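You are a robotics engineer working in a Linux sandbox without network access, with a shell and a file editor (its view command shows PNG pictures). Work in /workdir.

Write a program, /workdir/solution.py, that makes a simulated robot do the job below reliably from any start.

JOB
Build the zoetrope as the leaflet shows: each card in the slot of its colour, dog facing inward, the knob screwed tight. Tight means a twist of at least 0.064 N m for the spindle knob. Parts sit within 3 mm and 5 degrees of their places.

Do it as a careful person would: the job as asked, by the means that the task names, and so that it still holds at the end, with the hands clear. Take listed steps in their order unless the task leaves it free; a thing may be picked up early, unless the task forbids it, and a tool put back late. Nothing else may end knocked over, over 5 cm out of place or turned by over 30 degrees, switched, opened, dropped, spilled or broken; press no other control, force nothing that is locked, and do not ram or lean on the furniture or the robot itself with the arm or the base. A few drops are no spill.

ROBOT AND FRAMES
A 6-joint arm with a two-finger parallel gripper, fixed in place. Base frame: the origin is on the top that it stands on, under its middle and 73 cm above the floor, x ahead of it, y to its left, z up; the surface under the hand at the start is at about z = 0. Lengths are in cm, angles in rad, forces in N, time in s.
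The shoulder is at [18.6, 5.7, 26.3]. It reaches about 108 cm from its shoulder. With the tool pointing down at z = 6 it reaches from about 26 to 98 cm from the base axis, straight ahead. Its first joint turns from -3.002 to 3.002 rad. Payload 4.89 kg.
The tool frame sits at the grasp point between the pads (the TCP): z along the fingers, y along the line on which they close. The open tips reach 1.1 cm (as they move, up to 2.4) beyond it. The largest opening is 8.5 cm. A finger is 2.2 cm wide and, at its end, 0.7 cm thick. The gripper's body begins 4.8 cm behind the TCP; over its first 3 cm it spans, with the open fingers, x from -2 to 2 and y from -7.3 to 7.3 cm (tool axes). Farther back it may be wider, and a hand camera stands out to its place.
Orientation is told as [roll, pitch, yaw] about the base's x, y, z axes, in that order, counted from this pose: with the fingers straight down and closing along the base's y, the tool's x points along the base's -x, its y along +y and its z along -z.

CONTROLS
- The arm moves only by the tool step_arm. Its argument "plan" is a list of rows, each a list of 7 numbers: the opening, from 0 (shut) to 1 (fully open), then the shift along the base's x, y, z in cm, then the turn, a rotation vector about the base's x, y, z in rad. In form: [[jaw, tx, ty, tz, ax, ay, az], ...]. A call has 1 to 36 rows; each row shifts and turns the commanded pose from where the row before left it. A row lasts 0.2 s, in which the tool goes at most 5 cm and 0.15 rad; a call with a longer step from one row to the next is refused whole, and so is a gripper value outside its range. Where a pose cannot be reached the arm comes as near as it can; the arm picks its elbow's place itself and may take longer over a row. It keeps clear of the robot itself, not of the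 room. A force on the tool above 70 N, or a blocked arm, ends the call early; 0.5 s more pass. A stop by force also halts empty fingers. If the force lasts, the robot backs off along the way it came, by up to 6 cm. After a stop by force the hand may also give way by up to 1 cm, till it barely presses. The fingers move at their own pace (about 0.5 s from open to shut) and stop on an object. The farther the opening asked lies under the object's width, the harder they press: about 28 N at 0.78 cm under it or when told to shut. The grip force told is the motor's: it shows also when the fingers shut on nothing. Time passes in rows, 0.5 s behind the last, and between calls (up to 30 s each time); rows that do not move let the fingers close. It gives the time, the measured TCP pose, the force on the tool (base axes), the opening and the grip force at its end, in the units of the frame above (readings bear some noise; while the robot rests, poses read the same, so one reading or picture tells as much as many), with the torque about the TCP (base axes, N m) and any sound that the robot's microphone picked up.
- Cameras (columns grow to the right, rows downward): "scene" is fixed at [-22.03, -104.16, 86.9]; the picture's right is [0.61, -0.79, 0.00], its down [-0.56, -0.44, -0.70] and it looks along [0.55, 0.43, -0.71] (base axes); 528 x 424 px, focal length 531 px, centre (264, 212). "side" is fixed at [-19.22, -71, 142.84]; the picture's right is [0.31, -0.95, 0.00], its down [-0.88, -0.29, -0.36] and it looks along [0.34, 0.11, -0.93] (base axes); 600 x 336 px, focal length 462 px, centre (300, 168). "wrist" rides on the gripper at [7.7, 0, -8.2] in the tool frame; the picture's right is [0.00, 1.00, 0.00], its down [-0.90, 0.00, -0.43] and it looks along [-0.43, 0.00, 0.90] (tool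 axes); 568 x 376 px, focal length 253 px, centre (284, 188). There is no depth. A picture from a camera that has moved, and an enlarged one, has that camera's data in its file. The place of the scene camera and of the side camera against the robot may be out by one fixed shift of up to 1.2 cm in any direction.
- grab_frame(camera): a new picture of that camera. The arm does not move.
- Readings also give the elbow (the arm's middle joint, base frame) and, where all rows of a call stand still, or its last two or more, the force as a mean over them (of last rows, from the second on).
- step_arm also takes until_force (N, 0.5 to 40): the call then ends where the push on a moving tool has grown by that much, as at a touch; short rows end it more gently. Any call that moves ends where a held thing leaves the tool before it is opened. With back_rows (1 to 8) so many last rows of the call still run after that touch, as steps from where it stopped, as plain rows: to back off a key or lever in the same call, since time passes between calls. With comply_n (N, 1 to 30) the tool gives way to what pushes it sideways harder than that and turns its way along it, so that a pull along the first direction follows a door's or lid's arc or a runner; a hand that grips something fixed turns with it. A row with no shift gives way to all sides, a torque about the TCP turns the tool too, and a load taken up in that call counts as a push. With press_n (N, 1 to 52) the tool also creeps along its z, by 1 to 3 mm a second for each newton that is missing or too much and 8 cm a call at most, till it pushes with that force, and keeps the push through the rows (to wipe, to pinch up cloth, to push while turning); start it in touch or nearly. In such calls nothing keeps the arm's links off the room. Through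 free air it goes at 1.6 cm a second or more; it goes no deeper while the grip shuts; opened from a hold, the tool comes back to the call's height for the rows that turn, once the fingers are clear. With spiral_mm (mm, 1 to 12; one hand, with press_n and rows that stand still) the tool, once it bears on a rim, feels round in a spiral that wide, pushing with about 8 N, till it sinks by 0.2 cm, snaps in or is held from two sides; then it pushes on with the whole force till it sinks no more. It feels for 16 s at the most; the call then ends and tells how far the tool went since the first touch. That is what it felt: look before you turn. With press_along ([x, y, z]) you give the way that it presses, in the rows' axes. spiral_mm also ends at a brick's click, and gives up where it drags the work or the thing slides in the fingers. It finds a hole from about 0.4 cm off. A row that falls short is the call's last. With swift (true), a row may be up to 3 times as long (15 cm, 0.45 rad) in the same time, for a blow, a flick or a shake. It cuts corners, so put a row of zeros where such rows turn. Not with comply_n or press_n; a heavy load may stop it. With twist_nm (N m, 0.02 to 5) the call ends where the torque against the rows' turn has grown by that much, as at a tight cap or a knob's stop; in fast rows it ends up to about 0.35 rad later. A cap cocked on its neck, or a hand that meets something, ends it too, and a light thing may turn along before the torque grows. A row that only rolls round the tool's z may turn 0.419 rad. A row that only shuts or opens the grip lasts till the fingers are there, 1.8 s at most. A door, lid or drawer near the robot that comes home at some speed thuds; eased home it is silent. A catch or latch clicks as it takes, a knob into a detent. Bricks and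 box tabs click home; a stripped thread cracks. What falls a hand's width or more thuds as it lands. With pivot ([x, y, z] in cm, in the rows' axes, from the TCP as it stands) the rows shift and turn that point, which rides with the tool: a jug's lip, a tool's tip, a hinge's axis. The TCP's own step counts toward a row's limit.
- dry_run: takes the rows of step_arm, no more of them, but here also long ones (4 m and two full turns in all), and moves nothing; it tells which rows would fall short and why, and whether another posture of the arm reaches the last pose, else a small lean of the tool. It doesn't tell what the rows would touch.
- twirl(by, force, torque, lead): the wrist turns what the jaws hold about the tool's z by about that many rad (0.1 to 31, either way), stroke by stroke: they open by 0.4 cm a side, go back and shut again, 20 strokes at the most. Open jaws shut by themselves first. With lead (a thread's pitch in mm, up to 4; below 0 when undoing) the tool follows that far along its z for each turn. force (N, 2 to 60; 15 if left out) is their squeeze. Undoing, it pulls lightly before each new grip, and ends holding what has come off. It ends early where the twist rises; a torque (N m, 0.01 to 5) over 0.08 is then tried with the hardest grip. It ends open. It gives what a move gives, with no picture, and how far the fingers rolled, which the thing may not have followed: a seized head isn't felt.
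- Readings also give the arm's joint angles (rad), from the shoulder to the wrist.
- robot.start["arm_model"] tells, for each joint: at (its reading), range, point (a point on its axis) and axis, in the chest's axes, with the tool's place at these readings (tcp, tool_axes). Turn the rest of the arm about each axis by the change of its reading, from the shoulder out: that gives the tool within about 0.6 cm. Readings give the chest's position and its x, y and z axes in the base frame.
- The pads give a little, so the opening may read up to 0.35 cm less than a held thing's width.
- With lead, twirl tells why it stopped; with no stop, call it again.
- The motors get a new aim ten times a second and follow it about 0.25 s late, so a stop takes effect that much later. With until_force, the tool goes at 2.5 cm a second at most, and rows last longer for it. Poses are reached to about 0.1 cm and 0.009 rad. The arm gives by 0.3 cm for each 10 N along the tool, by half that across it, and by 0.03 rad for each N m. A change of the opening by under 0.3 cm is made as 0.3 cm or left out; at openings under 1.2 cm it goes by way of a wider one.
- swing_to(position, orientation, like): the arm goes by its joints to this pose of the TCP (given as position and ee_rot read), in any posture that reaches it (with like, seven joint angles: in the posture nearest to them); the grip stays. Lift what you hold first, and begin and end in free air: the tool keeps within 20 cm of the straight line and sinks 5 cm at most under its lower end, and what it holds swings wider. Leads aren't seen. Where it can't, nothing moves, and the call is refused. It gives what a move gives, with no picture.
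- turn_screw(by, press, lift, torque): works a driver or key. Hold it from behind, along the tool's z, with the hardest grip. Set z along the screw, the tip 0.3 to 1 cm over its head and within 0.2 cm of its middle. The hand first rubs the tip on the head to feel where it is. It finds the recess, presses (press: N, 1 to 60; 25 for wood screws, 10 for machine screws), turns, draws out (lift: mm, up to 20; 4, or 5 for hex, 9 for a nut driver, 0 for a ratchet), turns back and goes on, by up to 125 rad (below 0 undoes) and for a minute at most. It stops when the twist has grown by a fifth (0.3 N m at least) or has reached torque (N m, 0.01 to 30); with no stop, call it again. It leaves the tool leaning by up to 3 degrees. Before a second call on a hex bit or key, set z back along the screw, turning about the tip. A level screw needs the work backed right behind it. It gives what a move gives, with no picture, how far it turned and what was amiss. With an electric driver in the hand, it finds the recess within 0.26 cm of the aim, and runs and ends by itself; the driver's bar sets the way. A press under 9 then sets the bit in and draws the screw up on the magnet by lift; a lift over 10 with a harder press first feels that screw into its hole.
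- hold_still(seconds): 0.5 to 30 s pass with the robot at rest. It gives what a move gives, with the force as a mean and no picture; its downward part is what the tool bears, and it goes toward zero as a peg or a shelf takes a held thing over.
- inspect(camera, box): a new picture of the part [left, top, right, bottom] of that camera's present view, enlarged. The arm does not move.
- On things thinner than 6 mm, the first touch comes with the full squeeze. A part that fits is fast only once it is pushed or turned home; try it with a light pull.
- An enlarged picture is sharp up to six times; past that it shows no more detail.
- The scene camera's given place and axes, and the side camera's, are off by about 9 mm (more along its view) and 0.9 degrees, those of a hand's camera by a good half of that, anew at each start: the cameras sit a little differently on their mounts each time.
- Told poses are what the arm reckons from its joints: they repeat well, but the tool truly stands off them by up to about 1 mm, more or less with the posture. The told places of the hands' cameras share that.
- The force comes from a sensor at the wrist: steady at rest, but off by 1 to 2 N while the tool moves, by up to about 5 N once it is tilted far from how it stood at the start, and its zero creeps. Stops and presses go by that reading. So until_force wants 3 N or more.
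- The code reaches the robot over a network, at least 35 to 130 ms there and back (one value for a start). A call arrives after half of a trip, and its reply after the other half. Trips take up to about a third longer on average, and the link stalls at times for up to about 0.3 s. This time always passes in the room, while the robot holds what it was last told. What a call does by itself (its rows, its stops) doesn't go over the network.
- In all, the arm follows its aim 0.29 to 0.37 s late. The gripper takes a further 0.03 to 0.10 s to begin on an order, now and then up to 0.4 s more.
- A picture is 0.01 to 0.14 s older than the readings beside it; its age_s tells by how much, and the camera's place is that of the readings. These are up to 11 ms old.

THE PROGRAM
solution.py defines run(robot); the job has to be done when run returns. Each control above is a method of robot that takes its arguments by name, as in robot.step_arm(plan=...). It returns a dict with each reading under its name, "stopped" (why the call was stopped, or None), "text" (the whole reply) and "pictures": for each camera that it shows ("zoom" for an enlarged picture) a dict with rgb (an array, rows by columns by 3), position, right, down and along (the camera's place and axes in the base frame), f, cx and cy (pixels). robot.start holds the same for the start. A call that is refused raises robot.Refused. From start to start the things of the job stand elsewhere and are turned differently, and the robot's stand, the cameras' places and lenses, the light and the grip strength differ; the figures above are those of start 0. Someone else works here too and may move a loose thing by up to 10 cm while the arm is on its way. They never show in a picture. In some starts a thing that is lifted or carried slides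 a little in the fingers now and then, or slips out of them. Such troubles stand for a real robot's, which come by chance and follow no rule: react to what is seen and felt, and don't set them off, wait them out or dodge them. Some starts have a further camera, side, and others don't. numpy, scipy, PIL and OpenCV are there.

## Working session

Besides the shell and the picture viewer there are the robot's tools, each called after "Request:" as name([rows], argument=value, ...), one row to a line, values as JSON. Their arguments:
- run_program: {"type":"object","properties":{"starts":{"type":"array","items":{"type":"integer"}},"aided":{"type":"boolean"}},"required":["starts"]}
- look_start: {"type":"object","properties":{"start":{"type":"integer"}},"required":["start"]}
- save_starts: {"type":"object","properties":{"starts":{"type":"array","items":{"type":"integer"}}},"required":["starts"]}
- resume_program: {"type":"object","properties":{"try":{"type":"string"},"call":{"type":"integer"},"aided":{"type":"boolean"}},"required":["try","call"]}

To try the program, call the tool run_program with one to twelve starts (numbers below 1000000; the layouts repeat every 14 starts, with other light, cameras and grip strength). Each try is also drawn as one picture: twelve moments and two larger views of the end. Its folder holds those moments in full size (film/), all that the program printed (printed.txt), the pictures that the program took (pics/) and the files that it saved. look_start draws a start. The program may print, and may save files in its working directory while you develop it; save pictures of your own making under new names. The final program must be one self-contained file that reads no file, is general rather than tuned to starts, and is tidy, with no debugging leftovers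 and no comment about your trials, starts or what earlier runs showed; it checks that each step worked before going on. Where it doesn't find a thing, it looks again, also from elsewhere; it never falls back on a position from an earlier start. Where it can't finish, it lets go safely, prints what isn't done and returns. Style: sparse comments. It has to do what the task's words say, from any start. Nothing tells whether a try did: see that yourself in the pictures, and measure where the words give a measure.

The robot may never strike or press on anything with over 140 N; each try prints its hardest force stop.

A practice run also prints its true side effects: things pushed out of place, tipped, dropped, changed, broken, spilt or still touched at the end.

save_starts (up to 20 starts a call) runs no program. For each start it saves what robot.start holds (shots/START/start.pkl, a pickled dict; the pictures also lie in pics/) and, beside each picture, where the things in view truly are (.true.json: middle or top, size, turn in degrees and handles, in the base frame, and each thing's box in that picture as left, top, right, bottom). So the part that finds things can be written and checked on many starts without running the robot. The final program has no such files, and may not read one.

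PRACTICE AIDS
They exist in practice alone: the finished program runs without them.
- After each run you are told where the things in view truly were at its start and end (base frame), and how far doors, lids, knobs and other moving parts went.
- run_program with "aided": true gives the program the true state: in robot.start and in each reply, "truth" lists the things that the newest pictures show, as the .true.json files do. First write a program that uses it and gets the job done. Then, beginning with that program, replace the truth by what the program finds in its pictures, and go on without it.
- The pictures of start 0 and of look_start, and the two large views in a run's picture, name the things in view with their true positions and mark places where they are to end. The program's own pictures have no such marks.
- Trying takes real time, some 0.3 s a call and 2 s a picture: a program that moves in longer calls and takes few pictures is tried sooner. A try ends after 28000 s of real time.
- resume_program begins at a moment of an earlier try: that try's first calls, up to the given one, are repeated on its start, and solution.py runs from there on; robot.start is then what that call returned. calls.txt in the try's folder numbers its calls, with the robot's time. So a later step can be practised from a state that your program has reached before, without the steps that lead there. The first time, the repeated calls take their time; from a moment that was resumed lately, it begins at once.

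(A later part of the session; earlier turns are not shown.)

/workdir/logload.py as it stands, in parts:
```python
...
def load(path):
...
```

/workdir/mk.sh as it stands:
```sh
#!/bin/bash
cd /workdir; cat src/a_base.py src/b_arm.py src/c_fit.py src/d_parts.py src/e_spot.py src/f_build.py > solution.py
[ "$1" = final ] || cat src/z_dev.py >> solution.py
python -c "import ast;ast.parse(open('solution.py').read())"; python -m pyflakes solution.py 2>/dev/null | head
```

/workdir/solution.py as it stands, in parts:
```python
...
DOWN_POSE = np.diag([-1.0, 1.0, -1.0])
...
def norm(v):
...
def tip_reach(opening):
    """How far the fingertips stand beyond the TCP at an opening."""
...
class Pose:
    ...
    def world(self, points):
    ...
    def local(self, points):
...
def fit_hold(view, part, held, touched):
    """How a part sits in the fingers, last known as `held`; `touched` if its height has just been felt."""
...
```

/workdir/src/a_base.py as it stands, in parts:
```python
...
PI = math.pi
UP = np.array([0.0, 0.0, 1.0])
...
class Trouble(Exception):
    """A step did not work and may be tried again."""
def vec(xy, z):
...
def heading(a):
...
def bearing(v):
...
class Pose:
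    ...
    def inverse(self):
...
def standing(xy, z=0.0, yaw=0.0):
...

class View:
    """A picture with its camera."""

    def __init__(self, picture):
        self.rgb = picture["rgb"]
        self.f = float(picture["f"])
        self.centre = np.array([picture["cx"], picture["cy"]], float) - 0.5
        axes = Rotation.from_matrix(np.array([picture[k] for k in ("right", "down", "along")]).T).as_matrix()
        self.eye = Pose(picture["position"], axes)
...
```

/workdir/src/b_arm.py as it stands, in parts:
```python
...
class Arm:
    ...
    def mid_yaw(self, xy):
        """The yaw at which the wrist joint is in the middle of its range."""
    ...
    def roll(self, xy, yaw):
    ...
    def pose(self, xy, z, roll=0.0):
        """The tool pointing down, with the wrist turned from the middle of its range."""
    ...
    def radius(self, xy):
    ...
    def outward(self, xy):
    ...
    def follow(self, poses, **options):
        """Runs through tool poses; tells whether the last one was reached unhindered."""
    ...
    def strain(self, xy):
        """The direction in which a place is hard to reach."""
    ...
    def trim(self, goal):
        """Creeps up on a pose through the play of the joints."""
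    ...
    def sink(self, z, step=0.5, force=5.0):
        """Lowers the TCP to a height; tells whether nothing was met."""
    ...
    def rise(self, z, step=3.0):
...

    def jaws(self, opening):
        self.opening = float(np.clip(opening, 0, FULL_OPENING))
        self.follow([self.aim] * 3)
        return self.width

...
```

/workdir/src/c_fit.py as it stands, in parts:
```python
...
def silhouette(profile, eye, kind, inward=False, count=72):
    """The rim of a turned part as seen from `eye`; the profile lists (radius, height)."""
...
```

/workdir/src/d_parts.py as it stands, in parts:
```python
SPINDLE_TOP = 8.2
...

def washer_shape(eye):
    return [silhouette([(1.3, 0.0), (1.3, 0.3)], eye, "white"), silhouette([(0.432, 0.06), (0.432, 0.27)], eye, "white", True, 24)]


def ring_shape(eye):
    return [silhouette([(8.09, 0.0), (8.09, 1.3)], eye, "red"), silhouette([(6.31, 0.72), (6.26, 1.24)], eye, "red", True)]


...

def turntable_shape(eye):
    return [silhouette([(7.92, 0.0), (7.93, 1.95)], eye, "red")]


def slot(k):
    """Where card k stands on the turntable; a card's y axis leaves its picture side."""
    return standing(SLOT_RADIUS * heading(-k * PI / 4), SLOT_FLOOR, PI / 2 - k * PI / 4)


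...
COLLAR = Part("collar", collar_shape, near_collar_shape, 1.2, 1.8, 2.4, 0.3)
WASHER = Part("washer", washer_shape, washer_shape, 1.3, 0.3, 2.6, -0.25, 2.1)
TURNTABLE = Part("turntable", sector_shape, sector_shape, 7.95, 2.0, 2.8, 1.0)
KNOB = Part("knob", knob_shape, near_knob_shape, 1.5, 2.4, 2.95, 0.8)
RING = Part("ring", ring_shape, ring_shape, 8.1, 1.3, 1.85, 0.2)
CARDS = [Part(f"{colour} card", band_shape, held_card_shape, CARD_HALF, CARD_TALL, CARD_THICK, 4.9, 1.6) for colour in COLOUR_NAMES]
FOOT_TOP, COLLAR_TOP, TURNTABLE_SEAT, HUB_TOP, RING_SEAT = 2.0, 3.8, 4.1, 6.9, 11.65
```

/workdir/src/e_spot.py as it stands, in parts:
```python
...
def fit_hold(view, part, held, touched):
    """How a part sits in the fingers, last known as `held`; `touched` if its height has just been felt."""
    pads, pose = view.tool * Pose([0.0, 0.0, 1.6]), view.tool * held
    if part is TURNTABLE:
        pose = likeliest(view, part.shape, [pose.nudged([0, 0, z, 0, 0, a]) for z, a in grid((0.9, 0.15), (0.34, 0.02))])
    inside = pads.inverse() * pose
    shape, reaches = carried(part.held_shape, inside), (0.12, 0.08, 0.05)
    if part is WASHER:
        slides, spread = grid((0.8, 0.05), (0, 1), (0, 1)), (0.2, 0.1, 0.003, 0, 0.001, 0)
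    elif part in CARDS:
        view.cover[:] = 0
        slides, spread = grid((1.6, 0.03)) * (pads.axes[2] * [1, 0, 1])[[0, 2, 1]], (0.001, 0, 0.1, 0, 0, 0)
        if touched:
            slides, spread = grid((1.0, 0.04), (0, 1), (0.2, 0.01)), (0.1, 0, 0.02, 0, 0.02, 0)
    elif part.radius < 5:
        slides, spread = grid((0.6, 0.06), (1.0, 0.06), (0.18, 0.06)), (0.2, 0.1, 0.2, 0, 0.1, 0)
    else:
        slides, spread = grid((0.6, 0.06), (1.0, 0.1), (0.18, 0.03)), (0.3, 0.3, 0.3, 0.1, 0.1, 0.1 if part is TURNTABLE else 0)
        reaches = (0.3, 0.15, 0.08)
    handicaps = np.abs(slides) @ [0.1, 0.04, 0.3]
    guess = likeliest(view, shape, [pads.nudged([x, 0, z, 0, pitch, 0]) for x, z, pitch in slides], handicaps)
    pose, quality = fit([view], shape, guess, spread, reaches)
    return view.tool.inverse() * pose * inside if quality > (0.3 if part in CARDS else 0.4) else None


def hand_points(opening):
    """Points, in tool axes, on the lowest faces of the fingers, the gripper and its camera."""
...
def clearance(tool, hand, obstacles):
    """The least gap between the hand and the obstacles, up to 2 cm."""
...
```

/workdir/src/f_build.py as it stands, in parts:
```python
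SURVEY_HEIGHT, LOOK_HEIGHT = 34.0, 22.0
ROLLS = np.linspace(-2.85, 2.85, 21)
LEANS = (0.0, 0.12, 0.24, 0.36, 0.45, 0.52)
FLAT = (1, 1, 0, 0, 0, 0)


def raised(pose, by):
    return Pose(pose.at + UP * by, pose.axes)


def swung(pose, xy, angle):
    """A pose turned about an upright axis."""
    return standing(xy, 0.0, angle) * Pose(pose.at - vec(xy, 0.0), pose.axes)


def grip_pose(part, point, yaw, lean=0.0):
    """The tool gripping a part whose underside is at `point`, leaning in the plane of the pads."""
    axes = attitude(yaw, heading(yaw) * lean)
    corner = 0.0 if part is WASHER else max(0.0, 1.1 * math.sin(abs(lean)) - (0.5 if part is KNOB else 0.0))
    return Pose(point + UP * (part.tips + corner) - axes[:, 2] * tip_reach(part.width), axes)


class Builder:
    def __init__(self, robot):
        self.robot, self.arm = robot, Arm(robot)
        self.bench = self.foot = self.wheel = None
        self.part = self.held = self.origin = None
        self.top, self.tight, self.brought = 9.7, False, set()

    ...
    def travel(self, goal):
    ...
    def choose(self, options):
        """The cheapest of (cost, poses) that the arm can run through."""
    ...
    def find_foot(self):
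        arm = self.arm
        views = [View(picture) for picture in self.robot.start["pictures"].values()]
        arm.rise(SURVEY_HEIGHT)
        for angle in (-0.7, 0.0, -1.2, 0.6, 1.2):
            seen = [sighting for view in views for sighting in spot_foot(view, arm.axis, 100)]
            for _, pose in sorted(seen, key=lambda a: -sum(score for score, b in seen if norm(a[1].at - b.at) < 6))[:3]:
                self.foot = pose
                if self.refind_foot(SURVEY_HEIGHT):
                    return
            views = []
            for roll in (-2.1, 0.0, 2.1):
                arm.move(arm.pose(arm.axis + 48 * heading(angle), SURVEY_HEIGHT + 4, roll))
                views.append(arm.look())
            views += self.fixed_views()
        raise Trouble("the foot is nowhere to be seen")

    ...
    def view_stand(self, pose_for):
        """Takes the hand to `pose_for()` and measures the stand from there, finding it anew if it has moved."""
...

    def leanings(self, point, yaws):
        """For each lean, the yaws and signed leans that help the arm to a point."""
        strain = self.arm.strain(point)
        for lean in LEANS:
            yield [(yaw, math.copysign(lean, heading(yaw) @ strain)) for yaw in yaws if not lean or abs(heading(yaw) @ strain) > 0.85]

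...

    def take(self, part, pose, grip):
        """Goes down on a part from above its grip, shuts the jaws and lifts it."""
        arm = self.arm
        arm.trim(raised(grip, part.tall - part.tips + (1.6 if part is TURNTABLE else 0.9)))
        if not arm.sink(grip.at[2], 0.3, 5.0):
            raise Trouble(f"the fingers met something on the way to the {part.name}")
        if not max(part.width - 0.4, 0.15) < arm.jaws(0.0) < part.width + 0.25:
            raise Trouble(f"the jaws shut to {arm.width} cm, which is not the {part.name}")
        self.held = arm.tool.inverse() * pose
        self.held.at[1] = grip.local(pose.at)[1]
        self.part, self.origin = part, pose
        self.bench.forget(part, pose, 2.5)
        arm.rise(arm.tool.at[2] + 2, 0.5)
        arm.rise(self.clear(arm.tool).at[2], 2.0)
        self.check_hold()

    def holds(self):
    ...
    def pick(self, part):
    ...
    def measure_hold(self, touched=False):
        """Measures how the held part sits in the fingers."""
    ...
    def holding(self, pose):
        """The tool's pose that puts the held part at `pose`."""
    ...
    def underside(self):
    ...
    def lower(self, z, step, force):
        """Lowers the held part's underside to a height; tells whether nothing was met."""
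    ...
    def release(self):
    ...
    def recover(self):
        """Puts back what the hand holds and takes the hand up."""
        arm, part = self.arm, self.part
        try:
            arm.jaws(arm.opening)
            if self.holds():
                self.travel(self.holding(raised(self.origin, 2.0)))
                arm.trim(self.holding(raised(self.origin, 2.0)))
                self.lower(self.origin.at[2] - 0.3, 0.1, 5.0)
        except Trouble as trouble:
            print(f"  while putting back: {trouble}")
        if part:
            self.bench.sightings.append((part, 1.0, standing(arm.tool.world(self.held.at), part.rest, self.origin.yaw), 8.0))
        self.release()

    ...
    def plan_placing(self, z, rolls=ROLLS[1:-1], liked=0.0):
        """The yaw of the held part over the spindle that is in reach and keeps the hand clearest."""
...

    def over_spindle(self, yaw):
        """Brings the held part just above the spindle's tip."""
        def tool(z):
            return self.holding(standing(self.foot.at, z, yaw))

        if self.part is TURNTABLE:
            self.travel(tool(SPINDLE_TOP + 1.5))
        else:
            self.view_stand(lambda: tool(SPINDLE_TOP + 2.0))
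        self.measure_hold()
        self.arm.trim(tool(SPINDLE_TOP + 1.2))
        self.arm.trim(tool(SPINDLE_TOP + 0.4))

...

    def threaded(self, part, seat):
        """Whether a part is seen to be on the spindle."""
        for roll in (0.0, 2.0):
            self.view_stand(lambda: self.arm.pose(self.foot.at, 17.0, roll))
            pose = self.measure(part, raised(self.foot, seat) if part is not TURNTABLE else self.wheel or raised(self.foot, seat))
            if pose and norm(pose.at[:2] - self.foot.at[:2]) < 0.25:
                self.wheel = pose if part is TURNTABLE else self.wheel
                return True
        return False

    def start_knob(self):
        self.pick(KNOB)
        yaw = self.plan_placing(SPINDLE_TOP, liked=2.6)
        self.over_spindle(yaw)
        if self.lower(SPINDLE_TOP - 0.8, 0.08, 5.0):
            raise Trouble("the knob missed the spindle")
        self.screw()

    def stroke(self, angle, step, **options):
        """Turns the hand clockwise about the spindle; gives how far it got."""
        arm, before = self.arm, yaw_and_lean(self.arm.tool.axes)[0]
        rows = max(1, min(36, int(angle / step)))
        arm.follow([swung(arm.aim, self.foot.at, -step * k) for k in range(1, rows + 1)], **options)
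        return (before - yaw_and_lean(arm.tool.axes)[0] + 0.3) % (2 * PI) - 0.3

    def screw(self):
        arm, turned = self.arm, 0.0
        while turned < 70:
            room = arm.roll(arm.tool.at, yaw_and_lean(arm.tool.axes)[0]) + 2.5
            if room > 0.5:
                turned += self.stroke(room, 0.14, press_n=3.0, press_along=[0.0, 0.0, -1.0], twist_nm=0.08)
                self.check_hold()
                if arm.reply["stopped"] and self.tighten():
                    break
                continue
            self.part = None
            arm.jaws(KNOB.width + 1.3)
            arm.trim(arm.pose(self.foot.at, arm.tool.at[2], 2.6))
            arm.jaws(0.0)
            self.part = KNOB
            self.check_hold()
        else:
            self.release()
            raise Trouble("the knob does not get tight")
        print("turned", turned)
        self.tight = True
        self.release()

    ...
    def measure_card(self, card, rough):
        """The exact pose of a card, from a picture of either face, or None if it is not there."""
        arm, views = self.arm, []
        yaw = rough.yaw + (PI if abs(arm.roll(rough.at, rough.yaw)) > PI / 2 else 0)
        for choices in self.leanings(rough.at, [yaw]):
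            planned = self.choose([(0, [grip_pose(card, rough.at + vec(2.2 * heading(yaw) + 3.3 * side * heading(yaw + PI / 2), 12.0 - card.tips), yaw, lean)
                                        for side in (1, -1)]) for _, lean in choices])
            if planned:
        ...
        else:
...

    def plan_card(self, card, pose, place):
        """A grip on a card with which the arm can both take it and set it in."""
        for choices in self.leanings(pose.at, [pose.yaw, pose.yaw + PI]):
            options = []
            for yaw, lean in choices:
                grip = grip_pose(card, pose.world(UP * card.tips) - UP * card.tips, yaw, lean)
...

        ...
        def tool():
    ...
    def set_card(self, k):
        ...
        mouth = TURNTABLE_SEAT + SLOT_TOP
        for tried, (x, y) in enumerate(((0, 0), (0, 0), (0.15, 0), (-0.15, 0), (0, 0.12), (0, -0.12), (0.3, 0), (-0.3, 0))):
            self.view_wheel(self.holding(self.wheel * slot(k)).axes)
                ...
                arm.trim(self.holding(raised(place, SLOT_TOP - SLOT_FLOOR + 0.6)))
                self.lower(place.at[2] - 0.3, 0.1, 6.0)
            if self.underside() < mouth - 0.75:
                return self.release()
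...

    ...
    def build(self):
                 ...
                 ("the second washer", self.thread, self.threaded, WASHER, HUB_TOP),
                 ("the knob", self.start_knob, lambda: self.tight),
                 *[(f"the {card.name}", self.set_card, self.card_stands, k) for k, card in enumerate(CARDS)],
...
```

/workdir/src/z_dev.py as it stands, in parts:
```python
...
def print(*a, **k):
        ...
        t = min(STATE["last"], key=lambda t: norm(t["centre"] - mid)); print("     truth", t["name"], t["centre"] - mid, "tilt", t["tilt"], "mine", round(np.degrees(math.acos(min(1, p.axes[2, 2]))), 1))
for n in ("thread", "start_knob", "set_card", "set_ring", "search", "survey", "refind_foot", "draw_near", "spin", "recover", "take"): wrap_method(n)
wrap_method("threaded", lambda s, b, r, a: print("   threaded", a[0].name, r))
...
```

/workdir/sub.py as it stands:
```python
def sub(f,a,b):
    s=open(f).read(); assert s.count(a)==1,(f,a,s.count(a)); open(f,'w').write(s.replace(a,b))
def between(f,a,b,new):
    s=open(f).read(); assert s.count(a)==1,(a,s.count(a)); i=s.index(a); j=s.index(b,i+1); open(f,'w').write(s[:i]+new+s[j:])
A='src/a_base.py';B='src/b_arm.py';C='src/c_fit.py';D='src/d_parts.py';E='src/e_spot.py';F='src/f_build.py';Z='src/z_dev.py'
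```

Request:
run_program(starts=[12,11], aided=true)

```text
start 12: the program ran to its end; ended at 10 s after 122 calls; force stops 0; side effects: none; picture: runs/023_start12/film.png
truly, at the start (base frame, cm): zoetrope foot middle [50.8, -31.4, 4.1], turned -49.0 degrees; picture card middle [44.1, -14.5, 5.5], turned -14.0 degrees; picture card middle [67.8, -25.0, 5.5], turned -50.0 degrees; picture card middle [37.6, -7.7, 5.5], turned -14.0 degrees; picture card middle [76.8, -27.8, 5.5], turned -50.0 degrees; picture card middle [36.3, -12.5, 5.5], turned -14.0 degrees; picture card middle [71.7, -21.7, 5.5], turned -50.0 degrees; picture card middle [73.0, -31.1, 5.5], turned -50.0 degrees; picture card middle [45.3, -9.7, 5.5], turned -14.0 degrees; slotted turntable middle [94.5, -46.1, 1.4], turned 64.0 degrees; rim ring middle [25.9, 7.9, 0.7], turned -79.0 degrees; bearing collar middle [34.9, -26.9, 0.9], turned -1.0 degrees; nylon washer middle [65.4, -38.7, 2.3], turned 127.0 degrees; nylon washer middle [68.8, -43.1, 2.3], turned 127.0 degrees; spindle knob middle [50.9, -5.3, 1.2], turned 123.0 degrees; peg block middle [67.1, -40.9, 1.3], turned -53.0 degrees
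truly, at the end (base frame, cm): zoetrope foot middle [50.8, -31.4, 4.1], turned -49.0 degrees; picture card middle [44.1, -14.5, 5.5], turned -14.0 degrees; picture card middle [67.8, -25.0, 5.5], turned -50.0 degrees; picture card middle [37.6, -7.7, 5.5], turned -14.0 degrees; picture card middle [76.8, -27.8, 5.5], turned -50.0 degrees; picture card middle [36.3, -12.5, 5.5], turned -14.0 degrees; picture card middle [71.7, -21.7, 5.5], turned -50.0 degrees; picture card middle [73.0, -31.1, 5.5], turned -50.0 degrees; picture card middle [45.3, -9.7, 5.5], turned -14.0 degrees; slotted turntable middle [94.5, -46.1, 1.4], turned 64.0 degrees; rim ring middle [25.9, 7.9, 0.7], turned -79.0 degrees; bearing collar middle [34.9, -26.9, 0.9], turned -1.0 degrees; nylon washer middle [65.4, -38.7, 2.3], turned 127.0 degrees; nylon washer middle [68.8, -43.1, 2.3], turned 127.0 degrees; spindle knob middle [50.9, -5.3, 1.2], turned 123.0 degrees; card rack middle [40.8, -11.1, 1.5], turned -14.0 degrees
ring [25.9, 7.9, 0.7]
-1.57 r 22.6 roll 1.0 lean -1.0 b b ok ok ok
-1.57 r 22.6 roll -2.2 lean 1.0 b b x ok ok
-1.18 r 25.0 roll 1.2 lean -1.0 b b ok ok ok
-1.18 r 25.0 roll -1.9 lean 1.0 b b ok ok ok
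-0.79 r 26.9 roll 1.5 lean -1.0 b x ok ok ok
-0.79 r 26.9 roll -1.6 lean 1.0 b x ok ok ok
-0.39 r 28.1 roll 1.8 lean -1.0 b ok ok ok ok
-0.39 r 28.1 roll -1.4 lean 1.0 b x ok ok ok
0.0 r 28.5 roll 2.1 lean 1.0 x x ok ok ok
0.0 r 28.5 roll -1.1 lean 1.0 x x x ok ok
0.39 r 28.1 roll 2.4 lean 1.0 b ok ok ok ok
0.39 r 28.1 roll -0.8 lean -1.0 b ok ok ok ok
0.79 r 26.9 roll 2.7 lean 1.0 b ok ok ok ok
0.79 r 26.9 roll -0.5 lean -1.0 b ok ok ok ok
1.18 r 25.0 roll 3.0 lean 1.0 b b x x x
1.18 r 25.0 roll -0.1 lean -1.0 b b ok ok ok
1.57 r 22.6 roll -2.8 lean 1.0 b b ok ok ok
1.57 r 22.6 roll 0.3 lean -1.0 b b ok ok ok

start 11: the program ran to its end; ended at 20 s after 96 calls; force stops 0; side effects: none; picture: runs/023_start11/film.png
truly, at the start (base frame, cm): zoetrope foot middle [16.3, -49.6, 4.1], turned 99.0 degrees; picture card middle [37.2, -47.6, 5.5], turned -94.0 degrees; picture card middle [36.4, -69.8, 5.5], turned -97.0 degrees; picture card middle [42.7, -39.9, 5.5], turned -94.0 degrees; picture card middle [40.5, -78.4, 5.5], turned -97.0 degrees; picture card middle [37.7, -39.6, 5.5], turned -94.0 degrees; picture card middle [41.4, -70.4, 5.5], turned -97.0 degrees; picture card middle [35.5, -77.8, 5.5], turned -97.0 degrees; picture card middle [42.2, -47.9, 5.5], turned -94.0 degrees; slotted turntable middle [20.8, -98.5, 1.4], turned -175.0 degrees; rim ring middle [51.6, -21.9, 0.7], turned -132.0 degrees; bearing collar middle [23.2, -64.0, 0.9], turned -110.0 degrees; nylon washer middle [10.5, -72.1, 2.3], turned 85.0 degrees; nylon washer middle [10.0, -77.7, 2.3], turned 85.0 degrees; spindle knob middle [27.5, -37.4, 1.2], turned -151.0 degrees; peg block middle [10.2, -74.9, 1.3], turned -95.0 degrees
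truly, at the end (base frame, cm): zoetrope foot middle [16.3, -49.6, 4.1], turned 99.0 degrees; picture card middle [37.2, -47.6, 5.5], turned -94.0 degrees; picture card middle [36.4, -69.8, 5.5], turned -97.0 degrees; picture card middle [42.7, -39.9, 5.5], turned -94.0 degrees; picture card middle [40.5, -78.4, 5.5], turned -97.0 degrees; picture card middle [37.7, -39.6, 5.5], turned -94.0 degrees; picture card middle [41.4, -70.4, 5.5], turned -97.0 degrees; picture card middle [35.5, -77.8, 5.5], turned -97.0 degrees; picture card middle [42.2, -47.9, 5.5], turned -94.0 degrees; slotted turntable middle [20.8, -98.5, 1.4], turned -175.0 degrees; rim ring middle [51.6, -21.9, 0.7], turned -132.0 degrees; bearing collar middle [23.2, -64.0, 0.9], turned -110.0 degrees; nylon washer middle [10.5, -72.1, 2.3], turned 85.0 degrees; nylon washer middle [10.0, -77.7, 2.3], turned 85.0 degrees; spindle knob middle [27.5, -37.4, 1.2], turned -151.0 degrees; card rack middle [40.0, -43.8, 1.5], turned -94.0 degrees
ring [51.6, -21.9, 0.7]
True True [-1.915, 0.752, 0.0, 0.794, 1.548, 1.574, -2.07] [ -7.8 -78.2  34. ]
True True [-1.754, 0.752, 0.0, 0.794, 1.55, 1.578, -2.072] [  4.8 -79.4  34. ]
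True True [-1.597, 0.752, 0.0, 0.796, 1.548, 1.571, -2.075] [ 17.4 -78.6  34. ]
True True [-1.435, 0.75, 0.0, 0.799, 1.55, 1.574, -2.075] [ 29.8 -75.7  34. ]
-1.57 r 51.1 roll 0.4 lean -1.0 ok ok ok ok ok
-1.57 r 51.1 roll -2.7 lean 1.0 ok ok ok ok ok
-1.18 r 53.7 roll 0.8 lean -1.0 ok ok ok ok ok
-1.18 r 53.7 roll -2.4 lean 1.0 ok ok ok ok ok
-0.79 r 55.9 roll 1.1 lean -1.0 ok ok ok ok ok
-0.79 r 55.9 roll -2.0 lean 1.0 ok ok ok ok ok
-0.39 r 57.3 roll 1.5 lean -1.0 ok ok ok ok ok
-0.39 r 57.3 roll -1.7 lean 1.0 ok ok ok ok ok
0.0 r 57.7 roll 1.8 lean 1.0 ok ok ok ok ok
0.0 r 57.7 roll -1.3 lean 1.0 ok ok ok ok ok
0.39 r 57.3 roll 2.2 lean 1.0 ok ok ok ok ok
0.39 r 57.3 roll -1.0 lean -1.0 ok ok ok ok ok
0.79 r 55.9 roll 2.5 lean 1.0 ok ok ok ok ok
0.79 r 55.9 roll -0.6 lean -1.0 ok ok ok ok ok
1.18 r 53.7 roll 2.9 lean 1.0 ok ok ok ok ok
1.18 r 53.7 roll -0.3 lean -1.0 ok ok ok ok ok
1.57 r 51.1 roll -3.0 lean 1.0 x x x x x
1.57 r 51.1 roll 0.1 lean -1.0 ok ok ok ok ok
```

```bash
cd /workdir && python - <<'E'
from sub import *
between(D,'def washer_shape','def ring_shape','''def washer_shape(eye, kind="white"):
    return [silhouette([(1.3, 0.0), (1.3, 0.3)], eye, kind), silhouette([(0.432, 0.06), (0.432, 0.27)], eye, kind, True, 24)]


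def shaded_washer_shape(eye):
    return washer_shape(eye, "any")


''')
sub(D,'washer_shape, washer_shape, 1.3','washer_shape, shaded_washer_shape, 1.3')
between(D,'def turntable_shape','def slot(k)','')
sub(F,'''        views = [View(picture) for picture in self.robot.start["pictures"].values()]
        arm.rise(SURVEY_HEIGHT)
''','''        views = [View(picture) for picture in self.robot.start["pictures"].values()]
        arm.come_forward(SURVEY_HEIGHT)
''')
sub(B,'''    def jaws(self, opening):''','''    def come_forward(self, z):
        """Rises and swings round to the front; far at the side the robot's body bars a straight way."""
        for _ in range(10):
            side = bearing(self.outward(self.tool.at))
            if abs(side) > 1.4:
                self.follow([swung(self.aim, self.axis, -math.copysign(0.04 * k, side)) for k in range(1, 5)])
            self.rise(z)

    def jaws(self, opening):''')
between(F,'def raised(pose','def grip_pose','')
sub(A,'''class View:''','''def raised(pose, by):
    return Pose(pose.at + UP * by, pose.axes)


def swung(pose, xy, angle):
    """A pose turned about an upright axis."""
    return standing(xy, 0.0, angle) * Pose(pose.at - vec(xy, 0.0), pose.axes)


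class View:''')
between(F,'    def leanings(self','    def take(self','''    def leanings(self, spots):
        """For each lean, those (point, yaw) at which it helps the arm, with the lean's sign."""
        helps = [heading(yaw) @ self.arm.strain(point) for point, yaw in spots]
        for lean in LEANS:
            yield [(*spot, math.copysign(lean, way)) for spot, way in zip(spots, helps) if not lean or abs(way) > 0.85]

    def plan_grip(self, part, pose):
        """The grip on a round part that is in reach and keeps the hand clearest."""
        arm, hand = self.arm, hand_points(part.width + 2.2)
        obstacles = self.obstacles(pose.at, part.radius + (2.7 if part is WASHER else 1.2))
        spots = [(pose.at, yaw) for yaw in arm.mid_yaw(pose.at) + ROLLS]
        if part is RING:
            spots = [(pose.at + vec(7.15 * heading(a), 0), a + side) for a in np.arange(24) * PI / 12 for side in (PI / 2, -PI / 2)]
        for choices in self.leanings(spots):
            options = []
            for point, yaw, lean in choices:
                grip = grip_pose(part, point, yaw, lean)
                cost = 0.05 * abs(arm.roll(point, yaw)) + 0.3 * max(0, 34 - arm.radius(point)) + 3 * max(lean, 0)
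                options.append((cost - clearance(grip, hand, obstacles), [grip]))
            chosen = self.choose(sorted(options, key=lambda option: option[0])[:6])
            if chosen:
                return chosen
        return None

''')
sub(F,'''        for choices in self.leanings(rough.at, [yaw]):''','''        for choices in self.leanings([(rough.at, yaw)]):''')
sub(F,'''for side in (1, -1)]) for _, lean in choices])''','''for side in (1, -1)]) for _, _, lean in choices])''')
sub(F,'''        for choices in self.leanings(pose.at, [pose.yaw, pose.yaw + PI]):
            options = []
            for yaw, lean in choices:''','''        for choices in self.leanings([(pose.at, pose.yaw), (pose.at, pose.yaw + PI)]):
            options = []
            for _, yaw, lean in choices:''')
E
./mk.sh; cat t_hold2.py | head -40
```

```text
from logload import *
N={'collar':'bearing collar','washer':'nylon washer','turntable':'slotted turntable','knob':'spindle knob','ring':'rim ring'}
P={p.name:p for p in [COLLAR,WASHER,TURNTABLE,KNOB,RING]+CARDS}
for f in sorted(sum([glob.glob(f'runs/{r}*/log.pkl') for r in sys.argv[1:]],[])):
    V=load(f); h=None; line=f[5:16]
    for v in V:
        if not v.tag.startswith(('measure_hold','measure/measure_stand','measure_stand')): h=None
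        if 'held' not in v.k: continue
        n=v.k['part']
        if h is None: h=Pose(*v.k['held0']); line+='\n  '+n[:4]
        r=fit_hold(v,P[n],h,False)
        T=[t for t in v.k['truth'] if t['name']==N.get(n,'picture card')]
        if not r: line+=' None'; continue
        h=r; mid=h.world([0,0,{'turntable':1.4}.get(n,P[n].tall/2)])
        t=min(T,key=lambda t:norm(t['centre']-v.tool.at)); e=mid-v.tool.local(t['centre'])
        line+=f" [{v.k['call']}] {e[0]:.2f},{e[1]:.2f},{e[2]:.2f}"
    print(line.replace('\n ','|'))
```

```bash
cd /workdir && cat logload.py && cat > t_wash.py <<'E'
from logload import *
import solution
qs=[]
_f=solution.fit
def f2(*a):
    r=_f(*a); qs.append(r[1]); return r
for f in sorted(sum([glob.glob(f'runs/{r}*/log.pkl') for r in sys.argv[1:]],[])):
    V=load(f); line=f[5:16]
    for v in V:
        if not v.tag.startswith('measure_hold') or abs(v.k['w']-2.6)>0.12: continue
        h=Pose([0,0,tip_reach(2.6)-0.25],DOWN_POSE) if 'held0' not in v.k else Pose(*v.k['held0'])
        out=[]
        for shape in (washer_shape,shaded_washer_shape):
            WASHER.held_shape=shape
            g=fit_hold.__globals__; of=g['fit']; got=[]
            g['fit']=lambda *a:(got.append(of(*a)),got[-1])[1]
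            r=fit_hold(v,WASHER,h,False); g['fit']=of
            T=[t for t in v.k['truth'] if t['name']=='nylon washer']
            t=min(T,key=lambda t:norm(t['centre']-v.tool.at)); e=(r.world([0,0,.15])-v.tool.local(t['centre'])) if r else np.zeros(3)*np.nan
            out.append(f"q{got[0][1]:.2f} {e[0]:.2f},{e[1]:.2f},{e[2]:.2f}")
        print(line,v.k['call'],*out,sep=' | ')
E
python t_wash.py 017 018 019
```

```text
import pickle,sys,os,json,glob
for f in ('a_base','b_arm','c_fit','d_parts','e_spot'): exec(open(f'/workdir/src/{f}.py').read())
from mont import mont
np.set_printoptions(precision=3,suppress=True,linewidth=150)
def load(path):
    out=[]
    for tag,p,t,k in pickle.load(open(path,'rb')):
        v=View(p); v.tool=Pose(*t) if t else None; v.tag=tag; v.k=k; out.append(v)
        if t and 'w' in k:
            for body in finger_bodies(k['w']): v.block(v.tool.world(body))
    return out
def draw(v,pose,outline,im=None,col=(255,255,0),gain=1.5):
    im=np.clip(v.rgb[...,::-1]*gain,0,255).astype(np.uint8).copy() if im is None else im
    for o in outline:
        for p in v.project(pose.world(o[0])): cv2.circle(im,tuple((np.clip(p,-999,9999)*16).round().astype(int).tolist()),14,col,-1,cv2.LINE_AA,4)
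    return im
017_start4/ | 102 | q0.47 -0.09,-0.07,0.02 | q0.99 -0.09,-0.07,0.02
017_start4/ | 144 | q0.15 nan,nan,nan | q0.22 nan,nan,nan
017_start4/ | 178 | q0.90 -0.01,0.01,-0.03 | q0.96 -0.02,0.01,-0.03
018_start0/ | 126 | q0.61 0.04,-0.01,0.00 | q0.99 0.03,-0.01,-0.00
018_start0/ | 254 | q0.68 0.00,-0.03,0.04 | q0.94 0.00,-0.03,0.04
018_start1/ | 92 | q0.59 0.01,-0.01,-0.03 | q0.99 0.01,-0.01,-0.03
018_start1/ | 135 | q0.36 nan,nan,nan | q0.36 nan,nan,nan
018_start1/ | 216 | q0.90 0.03,-0.03,0.05 | q1.00 0.03,-0.03,0.05
018_start2/ | 92 | q0.47 -0.03,-0.01,-0.02 | q0.97 -0.03,-0.01,-0.02
018_start2/ | 178 | q0.79 0.04,0.06,-0.00 | q0.96 0.04,0.06,0.00
018_start4/ | 95 | q0.65 -0.01,0.01,0.03 | q0.95 -0.02,0.01,0.03
018_start4/ | 169 | q0.90 0.01,-0.09,-0.01 | q0.99 0.00,-0.09,-0.01
018_start5/ | 105 | q0.45 0.01,-0.07,-0.03 | q0.96 0.01,-0.07,-0.03
018_start5/ | 149 | q0.18 nan,nan,nan | q0.41 1.34,0.01,-5.69
018_start5/ | 186 | q0.68 0.02,-0.01,-0.01 | q0.96 0.02,-0.01,-0.01
019_start10 | 98 | q0.43 -0.00,0.03,-0.02 | q0.96 -0.01,0.04,-0.02
019_start10 | 167 | q0.29 nan,nan,nan | q0.40 nan,nan,nan
019_start12 | 99 | q0.43 -0.07,0.04,0.00 | q0.99 -0.08,0.05,0.00
019_start12 | 158 | q0.12 nan,nan,nan | q0.35 nan,nan,nan
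019_start12 | 200 | q0.73 -0.06,0.01,0.03 | q0.99 -0.06,0.01,0.03
019_start13 | 140 | q0.34 nan,nan,nan | q0.99 0.00,-0.07,0.06
019_start13 | 180 | q0.30 nan,nan,nan | q1.00 0.03,-0.06,-0.02
019_start13 | 222 | q0.32 nan,nan,nan | q0.99 -0.08,-0.01,0.06
019_start6/ | 94 | q0.30 nan,nan,nan | q1.00 -0.01,0.02,-0.05
019_start6/ | 135 | q0.30 nan,nan,nan | q1.00 -0.03,0.02,0.02
019_start6/ | 179 | q0.30 nan,nan,nan | q1.00 -0.04,0.01,-0.02
019_start6/ | 219 | q0.32 nan,nan,nan | q1.00 0.05,0.09,-0.04
019_start7/ | 95 | q0.46 0.06,0.04,-0.06 | q0.92 0.06,0.05,-0.06
019_start8/ | 153 | q0.40 nan,nan,nan | q0.99 0.03,0.01,-0.10
019_start8/ | 197 | q0.41 0.05,0.07,-0.03 | q0.97 0.04,0.08,-0.03
019_start8/ | 256 | q0.19 nan,nan,nan | q0.27 nan,nan,nan
019_start8/ | 299 | q0.67 -0.02,0.02,0.03 | q0.90 -0.02,0.02,0.03
019_start8/ | 312 | q0.66 0.06,0.04,-0.01 | q0.93 0.06,0.04,-0.01
```

```bash
cd /workdir && grep -n "stopped 1.2" -B22 -A16 runs/019_start8/dev.txt | cut -c1-200; grep -n "stopped 0.9" -B14 -A14 runs/019_start10/dev.txt | cut -c1-200
```

```text
79-[245 257s]  > take turntable [ 22.67 -99.31   0.03] [ 22.09 -98.48   3.59]
80-[256 274s]      fit <lambda> [ 11.5  -61.93  11.78] q=1.00
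81-[256 274s]      hold change [0.03 0.05 0.04] [-0.1  -0.19 -0.37] w 2.6
82-[256 274s]      truth slotted turntable [0.05 0.03 0.02] tilt 0 mine 0.3
83-[269 290s]      lower 7.4 True 7.43 [ 1.5 -0.7 -1.3]
84-[270 292s]      lower 4.6 True 4.58 [ 1.6 -0.6 -1.1]
85-[271 295s]    ! ['stopped in row 11: the force on the tool changed by as much as was ask'] [11.21, -61.25, 7.67] F [1.9, -0.7, 0.8] w 2.6
86-[271 295s]      lower 3.6 False 4.12 [ 1.9 -0.7  0.8]
87-[276 304s]      fit sector_shape [ 11.75 -62.23   4.11] q=1.00
88-[277 304s]      fit sector_shape [ 11.76 -62.22   4.11] q=1.00
89-[277 304s]    threaded turntable True
90-[277 304s]  > thread washer 6.9
91-[280 306s]    located washer [ 11.78 -77.73   2.1 ] 0
92-[281 306s]    grip (array([ 11.78, -77.73,   4.2 ]), 0.0, array([0., 0.]))
93-[284 310s]      fit washer_shape [ 11.77 -77.79   2.1 ] q=0.92
94-[284 310s]  > take washer [ 11.77 -77.79   2.1 ] [ 11.77 -77.79   4.2 ]
95-[298 326s]      fit sector_shape [ 11.75 -62.22   4.11] q=1.00
96-[299 326s]      fit <lambda> [ 11.72 -62.24  10.73] q=0.67
97-[299 326s]      hold change [0.01 0.04 0.  ] [-0. -0. -0.] w 2.6
98-[299 326s]      truth nylon washer [-0.02  0.02  0.03] tilt 0 mine 0.4
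99-[307 336s]    ! ['stopped in row 10: the force on the tool changed by as much as was ask'] [11.69, -62.28, 10.16] F [0.9, 0.6, -0.2] w 2.6
100-[307 336s]      lower 7.4 False 8.05 [ 0.9  0.6 -0.2]
101:[307 336s]   the washer stopped 1.2 cm above its seat
102-[311 340s]      fit sector_shape [ 11.76 -62.2    4.09] q=1.00
103-[312 340s]      fit <lambda> [ 11.71 -62.26  10.77] q=0.66
104-[312 340s]      hold change [-0.  0.  0.] [0. 0. 0.] w 2.6
105-[312 340s]      truth nylon washer [-0.05 -0.06 -0.01] tilt 0 mine 0.6
106-[320 350s]      lower 7.4 True 7.37 [0.5 0.2 0.1]
107-[321 351s]      lower 7.4 True 7.39 [0.4 0.2 0.3]
108-[322 353s]    ! ['stopped in row 9: the force on the tool changed by as much as was aske'] [11.72, -62.24, 9.28] F [0.2, -0.2, 0.5] w 2.6
109-[322 353s]      lower 6.4 False 7.17 [ 0.2 -0.2  0.5]
110-[327 358s]      fit sector_shape [ 11.76 -62.24   4.1 ] q=1.00
111-[328 358s]      fit washer_shape [ 11.74 -62.25   6.9 ] q=0.82
112-[328 358s]    threaded washer True
113-[328 358s]  > start_knob
114-[331 360s]    located knob [ 23.61 -61.4    0.  ] 0
115-[332 360s]    grip (array([ 23.61, -61.4 ,   3.13]), -1.42, array([0., 0.]))
116-[335 366s]      fit collar_shape [ 23.01 -61.25   0.  ] q=0.39
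117-[335 366s]      fit knob_shape [ 23.5  -61.09   0.  ] q=0.94
101-[314 518s] turned 37.59231615271095
102-[317 522s]  > set_card 0
103-[321 526s]    located red card [ 29.65 -31.57   1.6 ] 90
104-[329 532s]      fit <lambda> [ 29.53 -31.78   8.33] q=0.96
105-[329 532s]      fit <lambda> [ 29.53 -31.78   8.33] q=0.96
106-[329 532s]      fit <lambda> [ 29.53 -31.78   8.32] q=0.96
107-[333 537s]  > take red card [ 29.53 -31.78   1.53] [ 29.53 -31.78   8.85]
108-[340 552s]      fit sector_shape [ 35.85 -44.33   4.12] q=1.00
109-[341 552s]      fit <lambda> [ 34.16 -40.82  19.44] q=1.00
110-[341 552s]      hold change [-0.    0.    0.03] [ 0. -0. -0.] w 0.29
111-[341 552s]      truth picture card [0.04 0.01 0.05] tilt 0 mine 0.2
112-[348 564s]      lower 6.8 True 6.84 [ 0.1  1.  -0.1]
113-[355 574s]    ! ['stopped in row 14: the force on the tool changed by as much as was ask'] [29.69, -47.27, 12.99] F [-0.7, 0.2, 1.3] w 0.29
114-[355 574s]      lower 4.42 False 5.67 [-0.7  0.2  1.3]
115:[355 574s]   the red card stopped 0.9 cm above its seat
116-[358 577s]      fit sector_shape [ 35.87 -44.27   4.14] q=1.00
117-[359 577s]      fit <lambda> [ 34.53 -40.78  19.31] q=1.00
118-[359 577s]      hold change [ 0.06 -0.    0.  ] [-0.   -0.61  0.  ] w 0.29
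119-[359 577s]      truth picture card [-0.02  0.05 -0.25] tilt 1 mine 1.0
120-[365 588s]      lower 6.8 True 6.71 [-0.8  0.2  0.4]
121-[368 596s]    ! ['stopped in row 23: the force on the tool changed by as much as was ask'] [29.64, -47.11, 11.76] F [-0.7, 0.9, 1.5] w 0.29
122-[368 596s]      lower 4.44 False 4.7 [-0.7  0.9  1.5]
123-[373 605s]      fit sector_shape [ 35.87 -44.27   4.11] q=1.00
124-[374 605s]      fit band_shape [ 29.87 -47.07   4.67] q=0.95
125-[374 605s]    card check 0 [-0.05  0.17 -0.04] 0.95 0
126-[374 605s]  > set_card 1
127-[377 608s]    located orange card [ 34.95 -62.22   1.6 ] 60
128-[385 614s]      fit <lambda> [ 34.86 -62.12   8.41] q=0.98
129-[385 614s]      fit <lambda> [ 34.86 -62.12   8.41] q=0.98
```

```bash
cd /workdir && python - <<'E'
from sub import *
sub(E,'quality > (0.3 if part in CARDS else 0.4) else None','quality > (0.3 if part in CARDS else 0.6 if part is WASHER else 0.4) else None')
between(F,'    def over_spindle(self','    def threaded(self','''    def over_spindle(self, yaw, aside=(0.0, 0.0)):
        """Brings the held part just above the spindle's tip."""
        def tool(z):
            return self.holding(standing(self.foot.at[:2] + aside, z, yaw))

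        if self.part is TURNTABLE:
            self.travel(tool(SPINDLE_TOP + 1.5))
        else:
            self.view_stand(lambda: tool(SPINDLE_TOP + 2.0))
        self.measure_hold()
        self.arm.trim(tool(SPINDLE_TOP + 1.2))
        self.arm.trim(tool(SPINDLE_TOP + 0.4))

    def thread(self, part, seat):
        """Slides a part down the spindle."""
        self.pick(part)
        yaw = self.plan_placing(seat, liked=-2.5 if part is TURNTABLE else 0.0)
        for aside in PROBES[:6]:
            self.over_spindle(yaw, 0.6 * aside)
            landed = (self.lower(SPINDLE_TOP - 0.8, 0.1, 8.0) and self.lower(seat + 0.5, 0.4, 10.0)
                      and not self.lower(seat - 0.6, 0.08, 6.0))
            if landed and abs(self.underside() - seat) < (0.6 if part is WASHER else 0.35):
                break
            print(f"  the {part.name} stopped {self.underside() - seat:.1f} cm above its seat")
        else:
            raise Trouble(f"the {part.name} does not go on")
        if part is TURNTABLE:
            self.wheel = standing(self.foot.at, seat, (self.arm.tool * self.held).yaw)
        self.release()

''')
sub(F,'FLAT = (1, 1, 0, 0, 0, 0)\n','FLAT = (1, 1, 0, 0, 0, 0)\nPROBES = np.array([(0, 0), (0, 0), (0.15, 0), (-0.15, 0), (0, 0.12), (0, -0.12), (0.3, 0), (-0.3, 0)])\n')
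sub(F,'enumerate(((0, 0), (0, 0), (0.15, 0), (-0.15, 0), (0, 0.12), (0, -0.12), (0.3, 0), (-0.3, 0))):','enumerate(PROBES):')
sub(F,'''                self.lower(place.at[2] - 0.3, 0.1, 6.0)
''','''                if self.lower(place.at[2] - 0.5, 0.1, 6.0):
                    continue
''')
between(F,'    def start_knob(self','    def stroke(self','''    def fit_knob(self):
        arm = self.arm
        if self.knob_on and self.threaded(KNOB, KNOB_SEAT + 0.4):
            grip = grip_pose(KNOB, vec(self.foot.at, KNOB_SEAT), arm.mid_yaw(self.foot.at) + 2.6)
            arm.opening = KNOB.width + 1.3
            self.travel(raised(grip, 3.5))
            arm.trim(raised(grip, 3.5))
            if not arm.sink(grip.at[2], 0.3, 5.0):
                raise Trouble("the fingers met something on the way to the knob")
            arm.jaws(0.0)
            self.part, self.held = KNOB, arm.tool.inverse() * raised(self.foot, KNOB_SEAT)
        else:
            self.pick(KNOB)
            self.over_spindle(self.plan_placing(SPINDLE_TOP, liked=2.6))
            if self.lower(SPINDLE_TOP - 0.8, 0.08, 5.0):
                raise Trouble("the knob missed the spindle")
        self.knob_on, self.origin = True, None
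        self.screw()

''')
sub(F,'print("turned", turned)','print("turned", turned, self.underside())')
sub(F,'self.start_knob, lambda','self.fit_knob, lambda')
sub(F,'self.top, self.tight, self.brought = 9.7, False, set()','self.top, self.knob_on, self.tight, self.brought = 9.7, False, False, set()')
sub(D,'HUB_TOP, RING_SEAT = 2.0, 3.8, 4.1, 6.9, 11.65','HUB_TOP, KNOB_SEAT, RING_SEAT = 2.0, 3.8, 4.1, 6.9, 7.25, 11.65')
sub(F,'''        arm, part = self.arm, self.part
        try:
            arm.jaws(arm.opening)
            if self.holds():''','''        arm, part = self.arm, self.origin and self.part
        try:
            arm.jaws(arm.opening)
            if part and self.holds():''')
sub(Z,'"start_knob"','"fit_knob"')
E
./mk.sh
```

```text
(no output)
```

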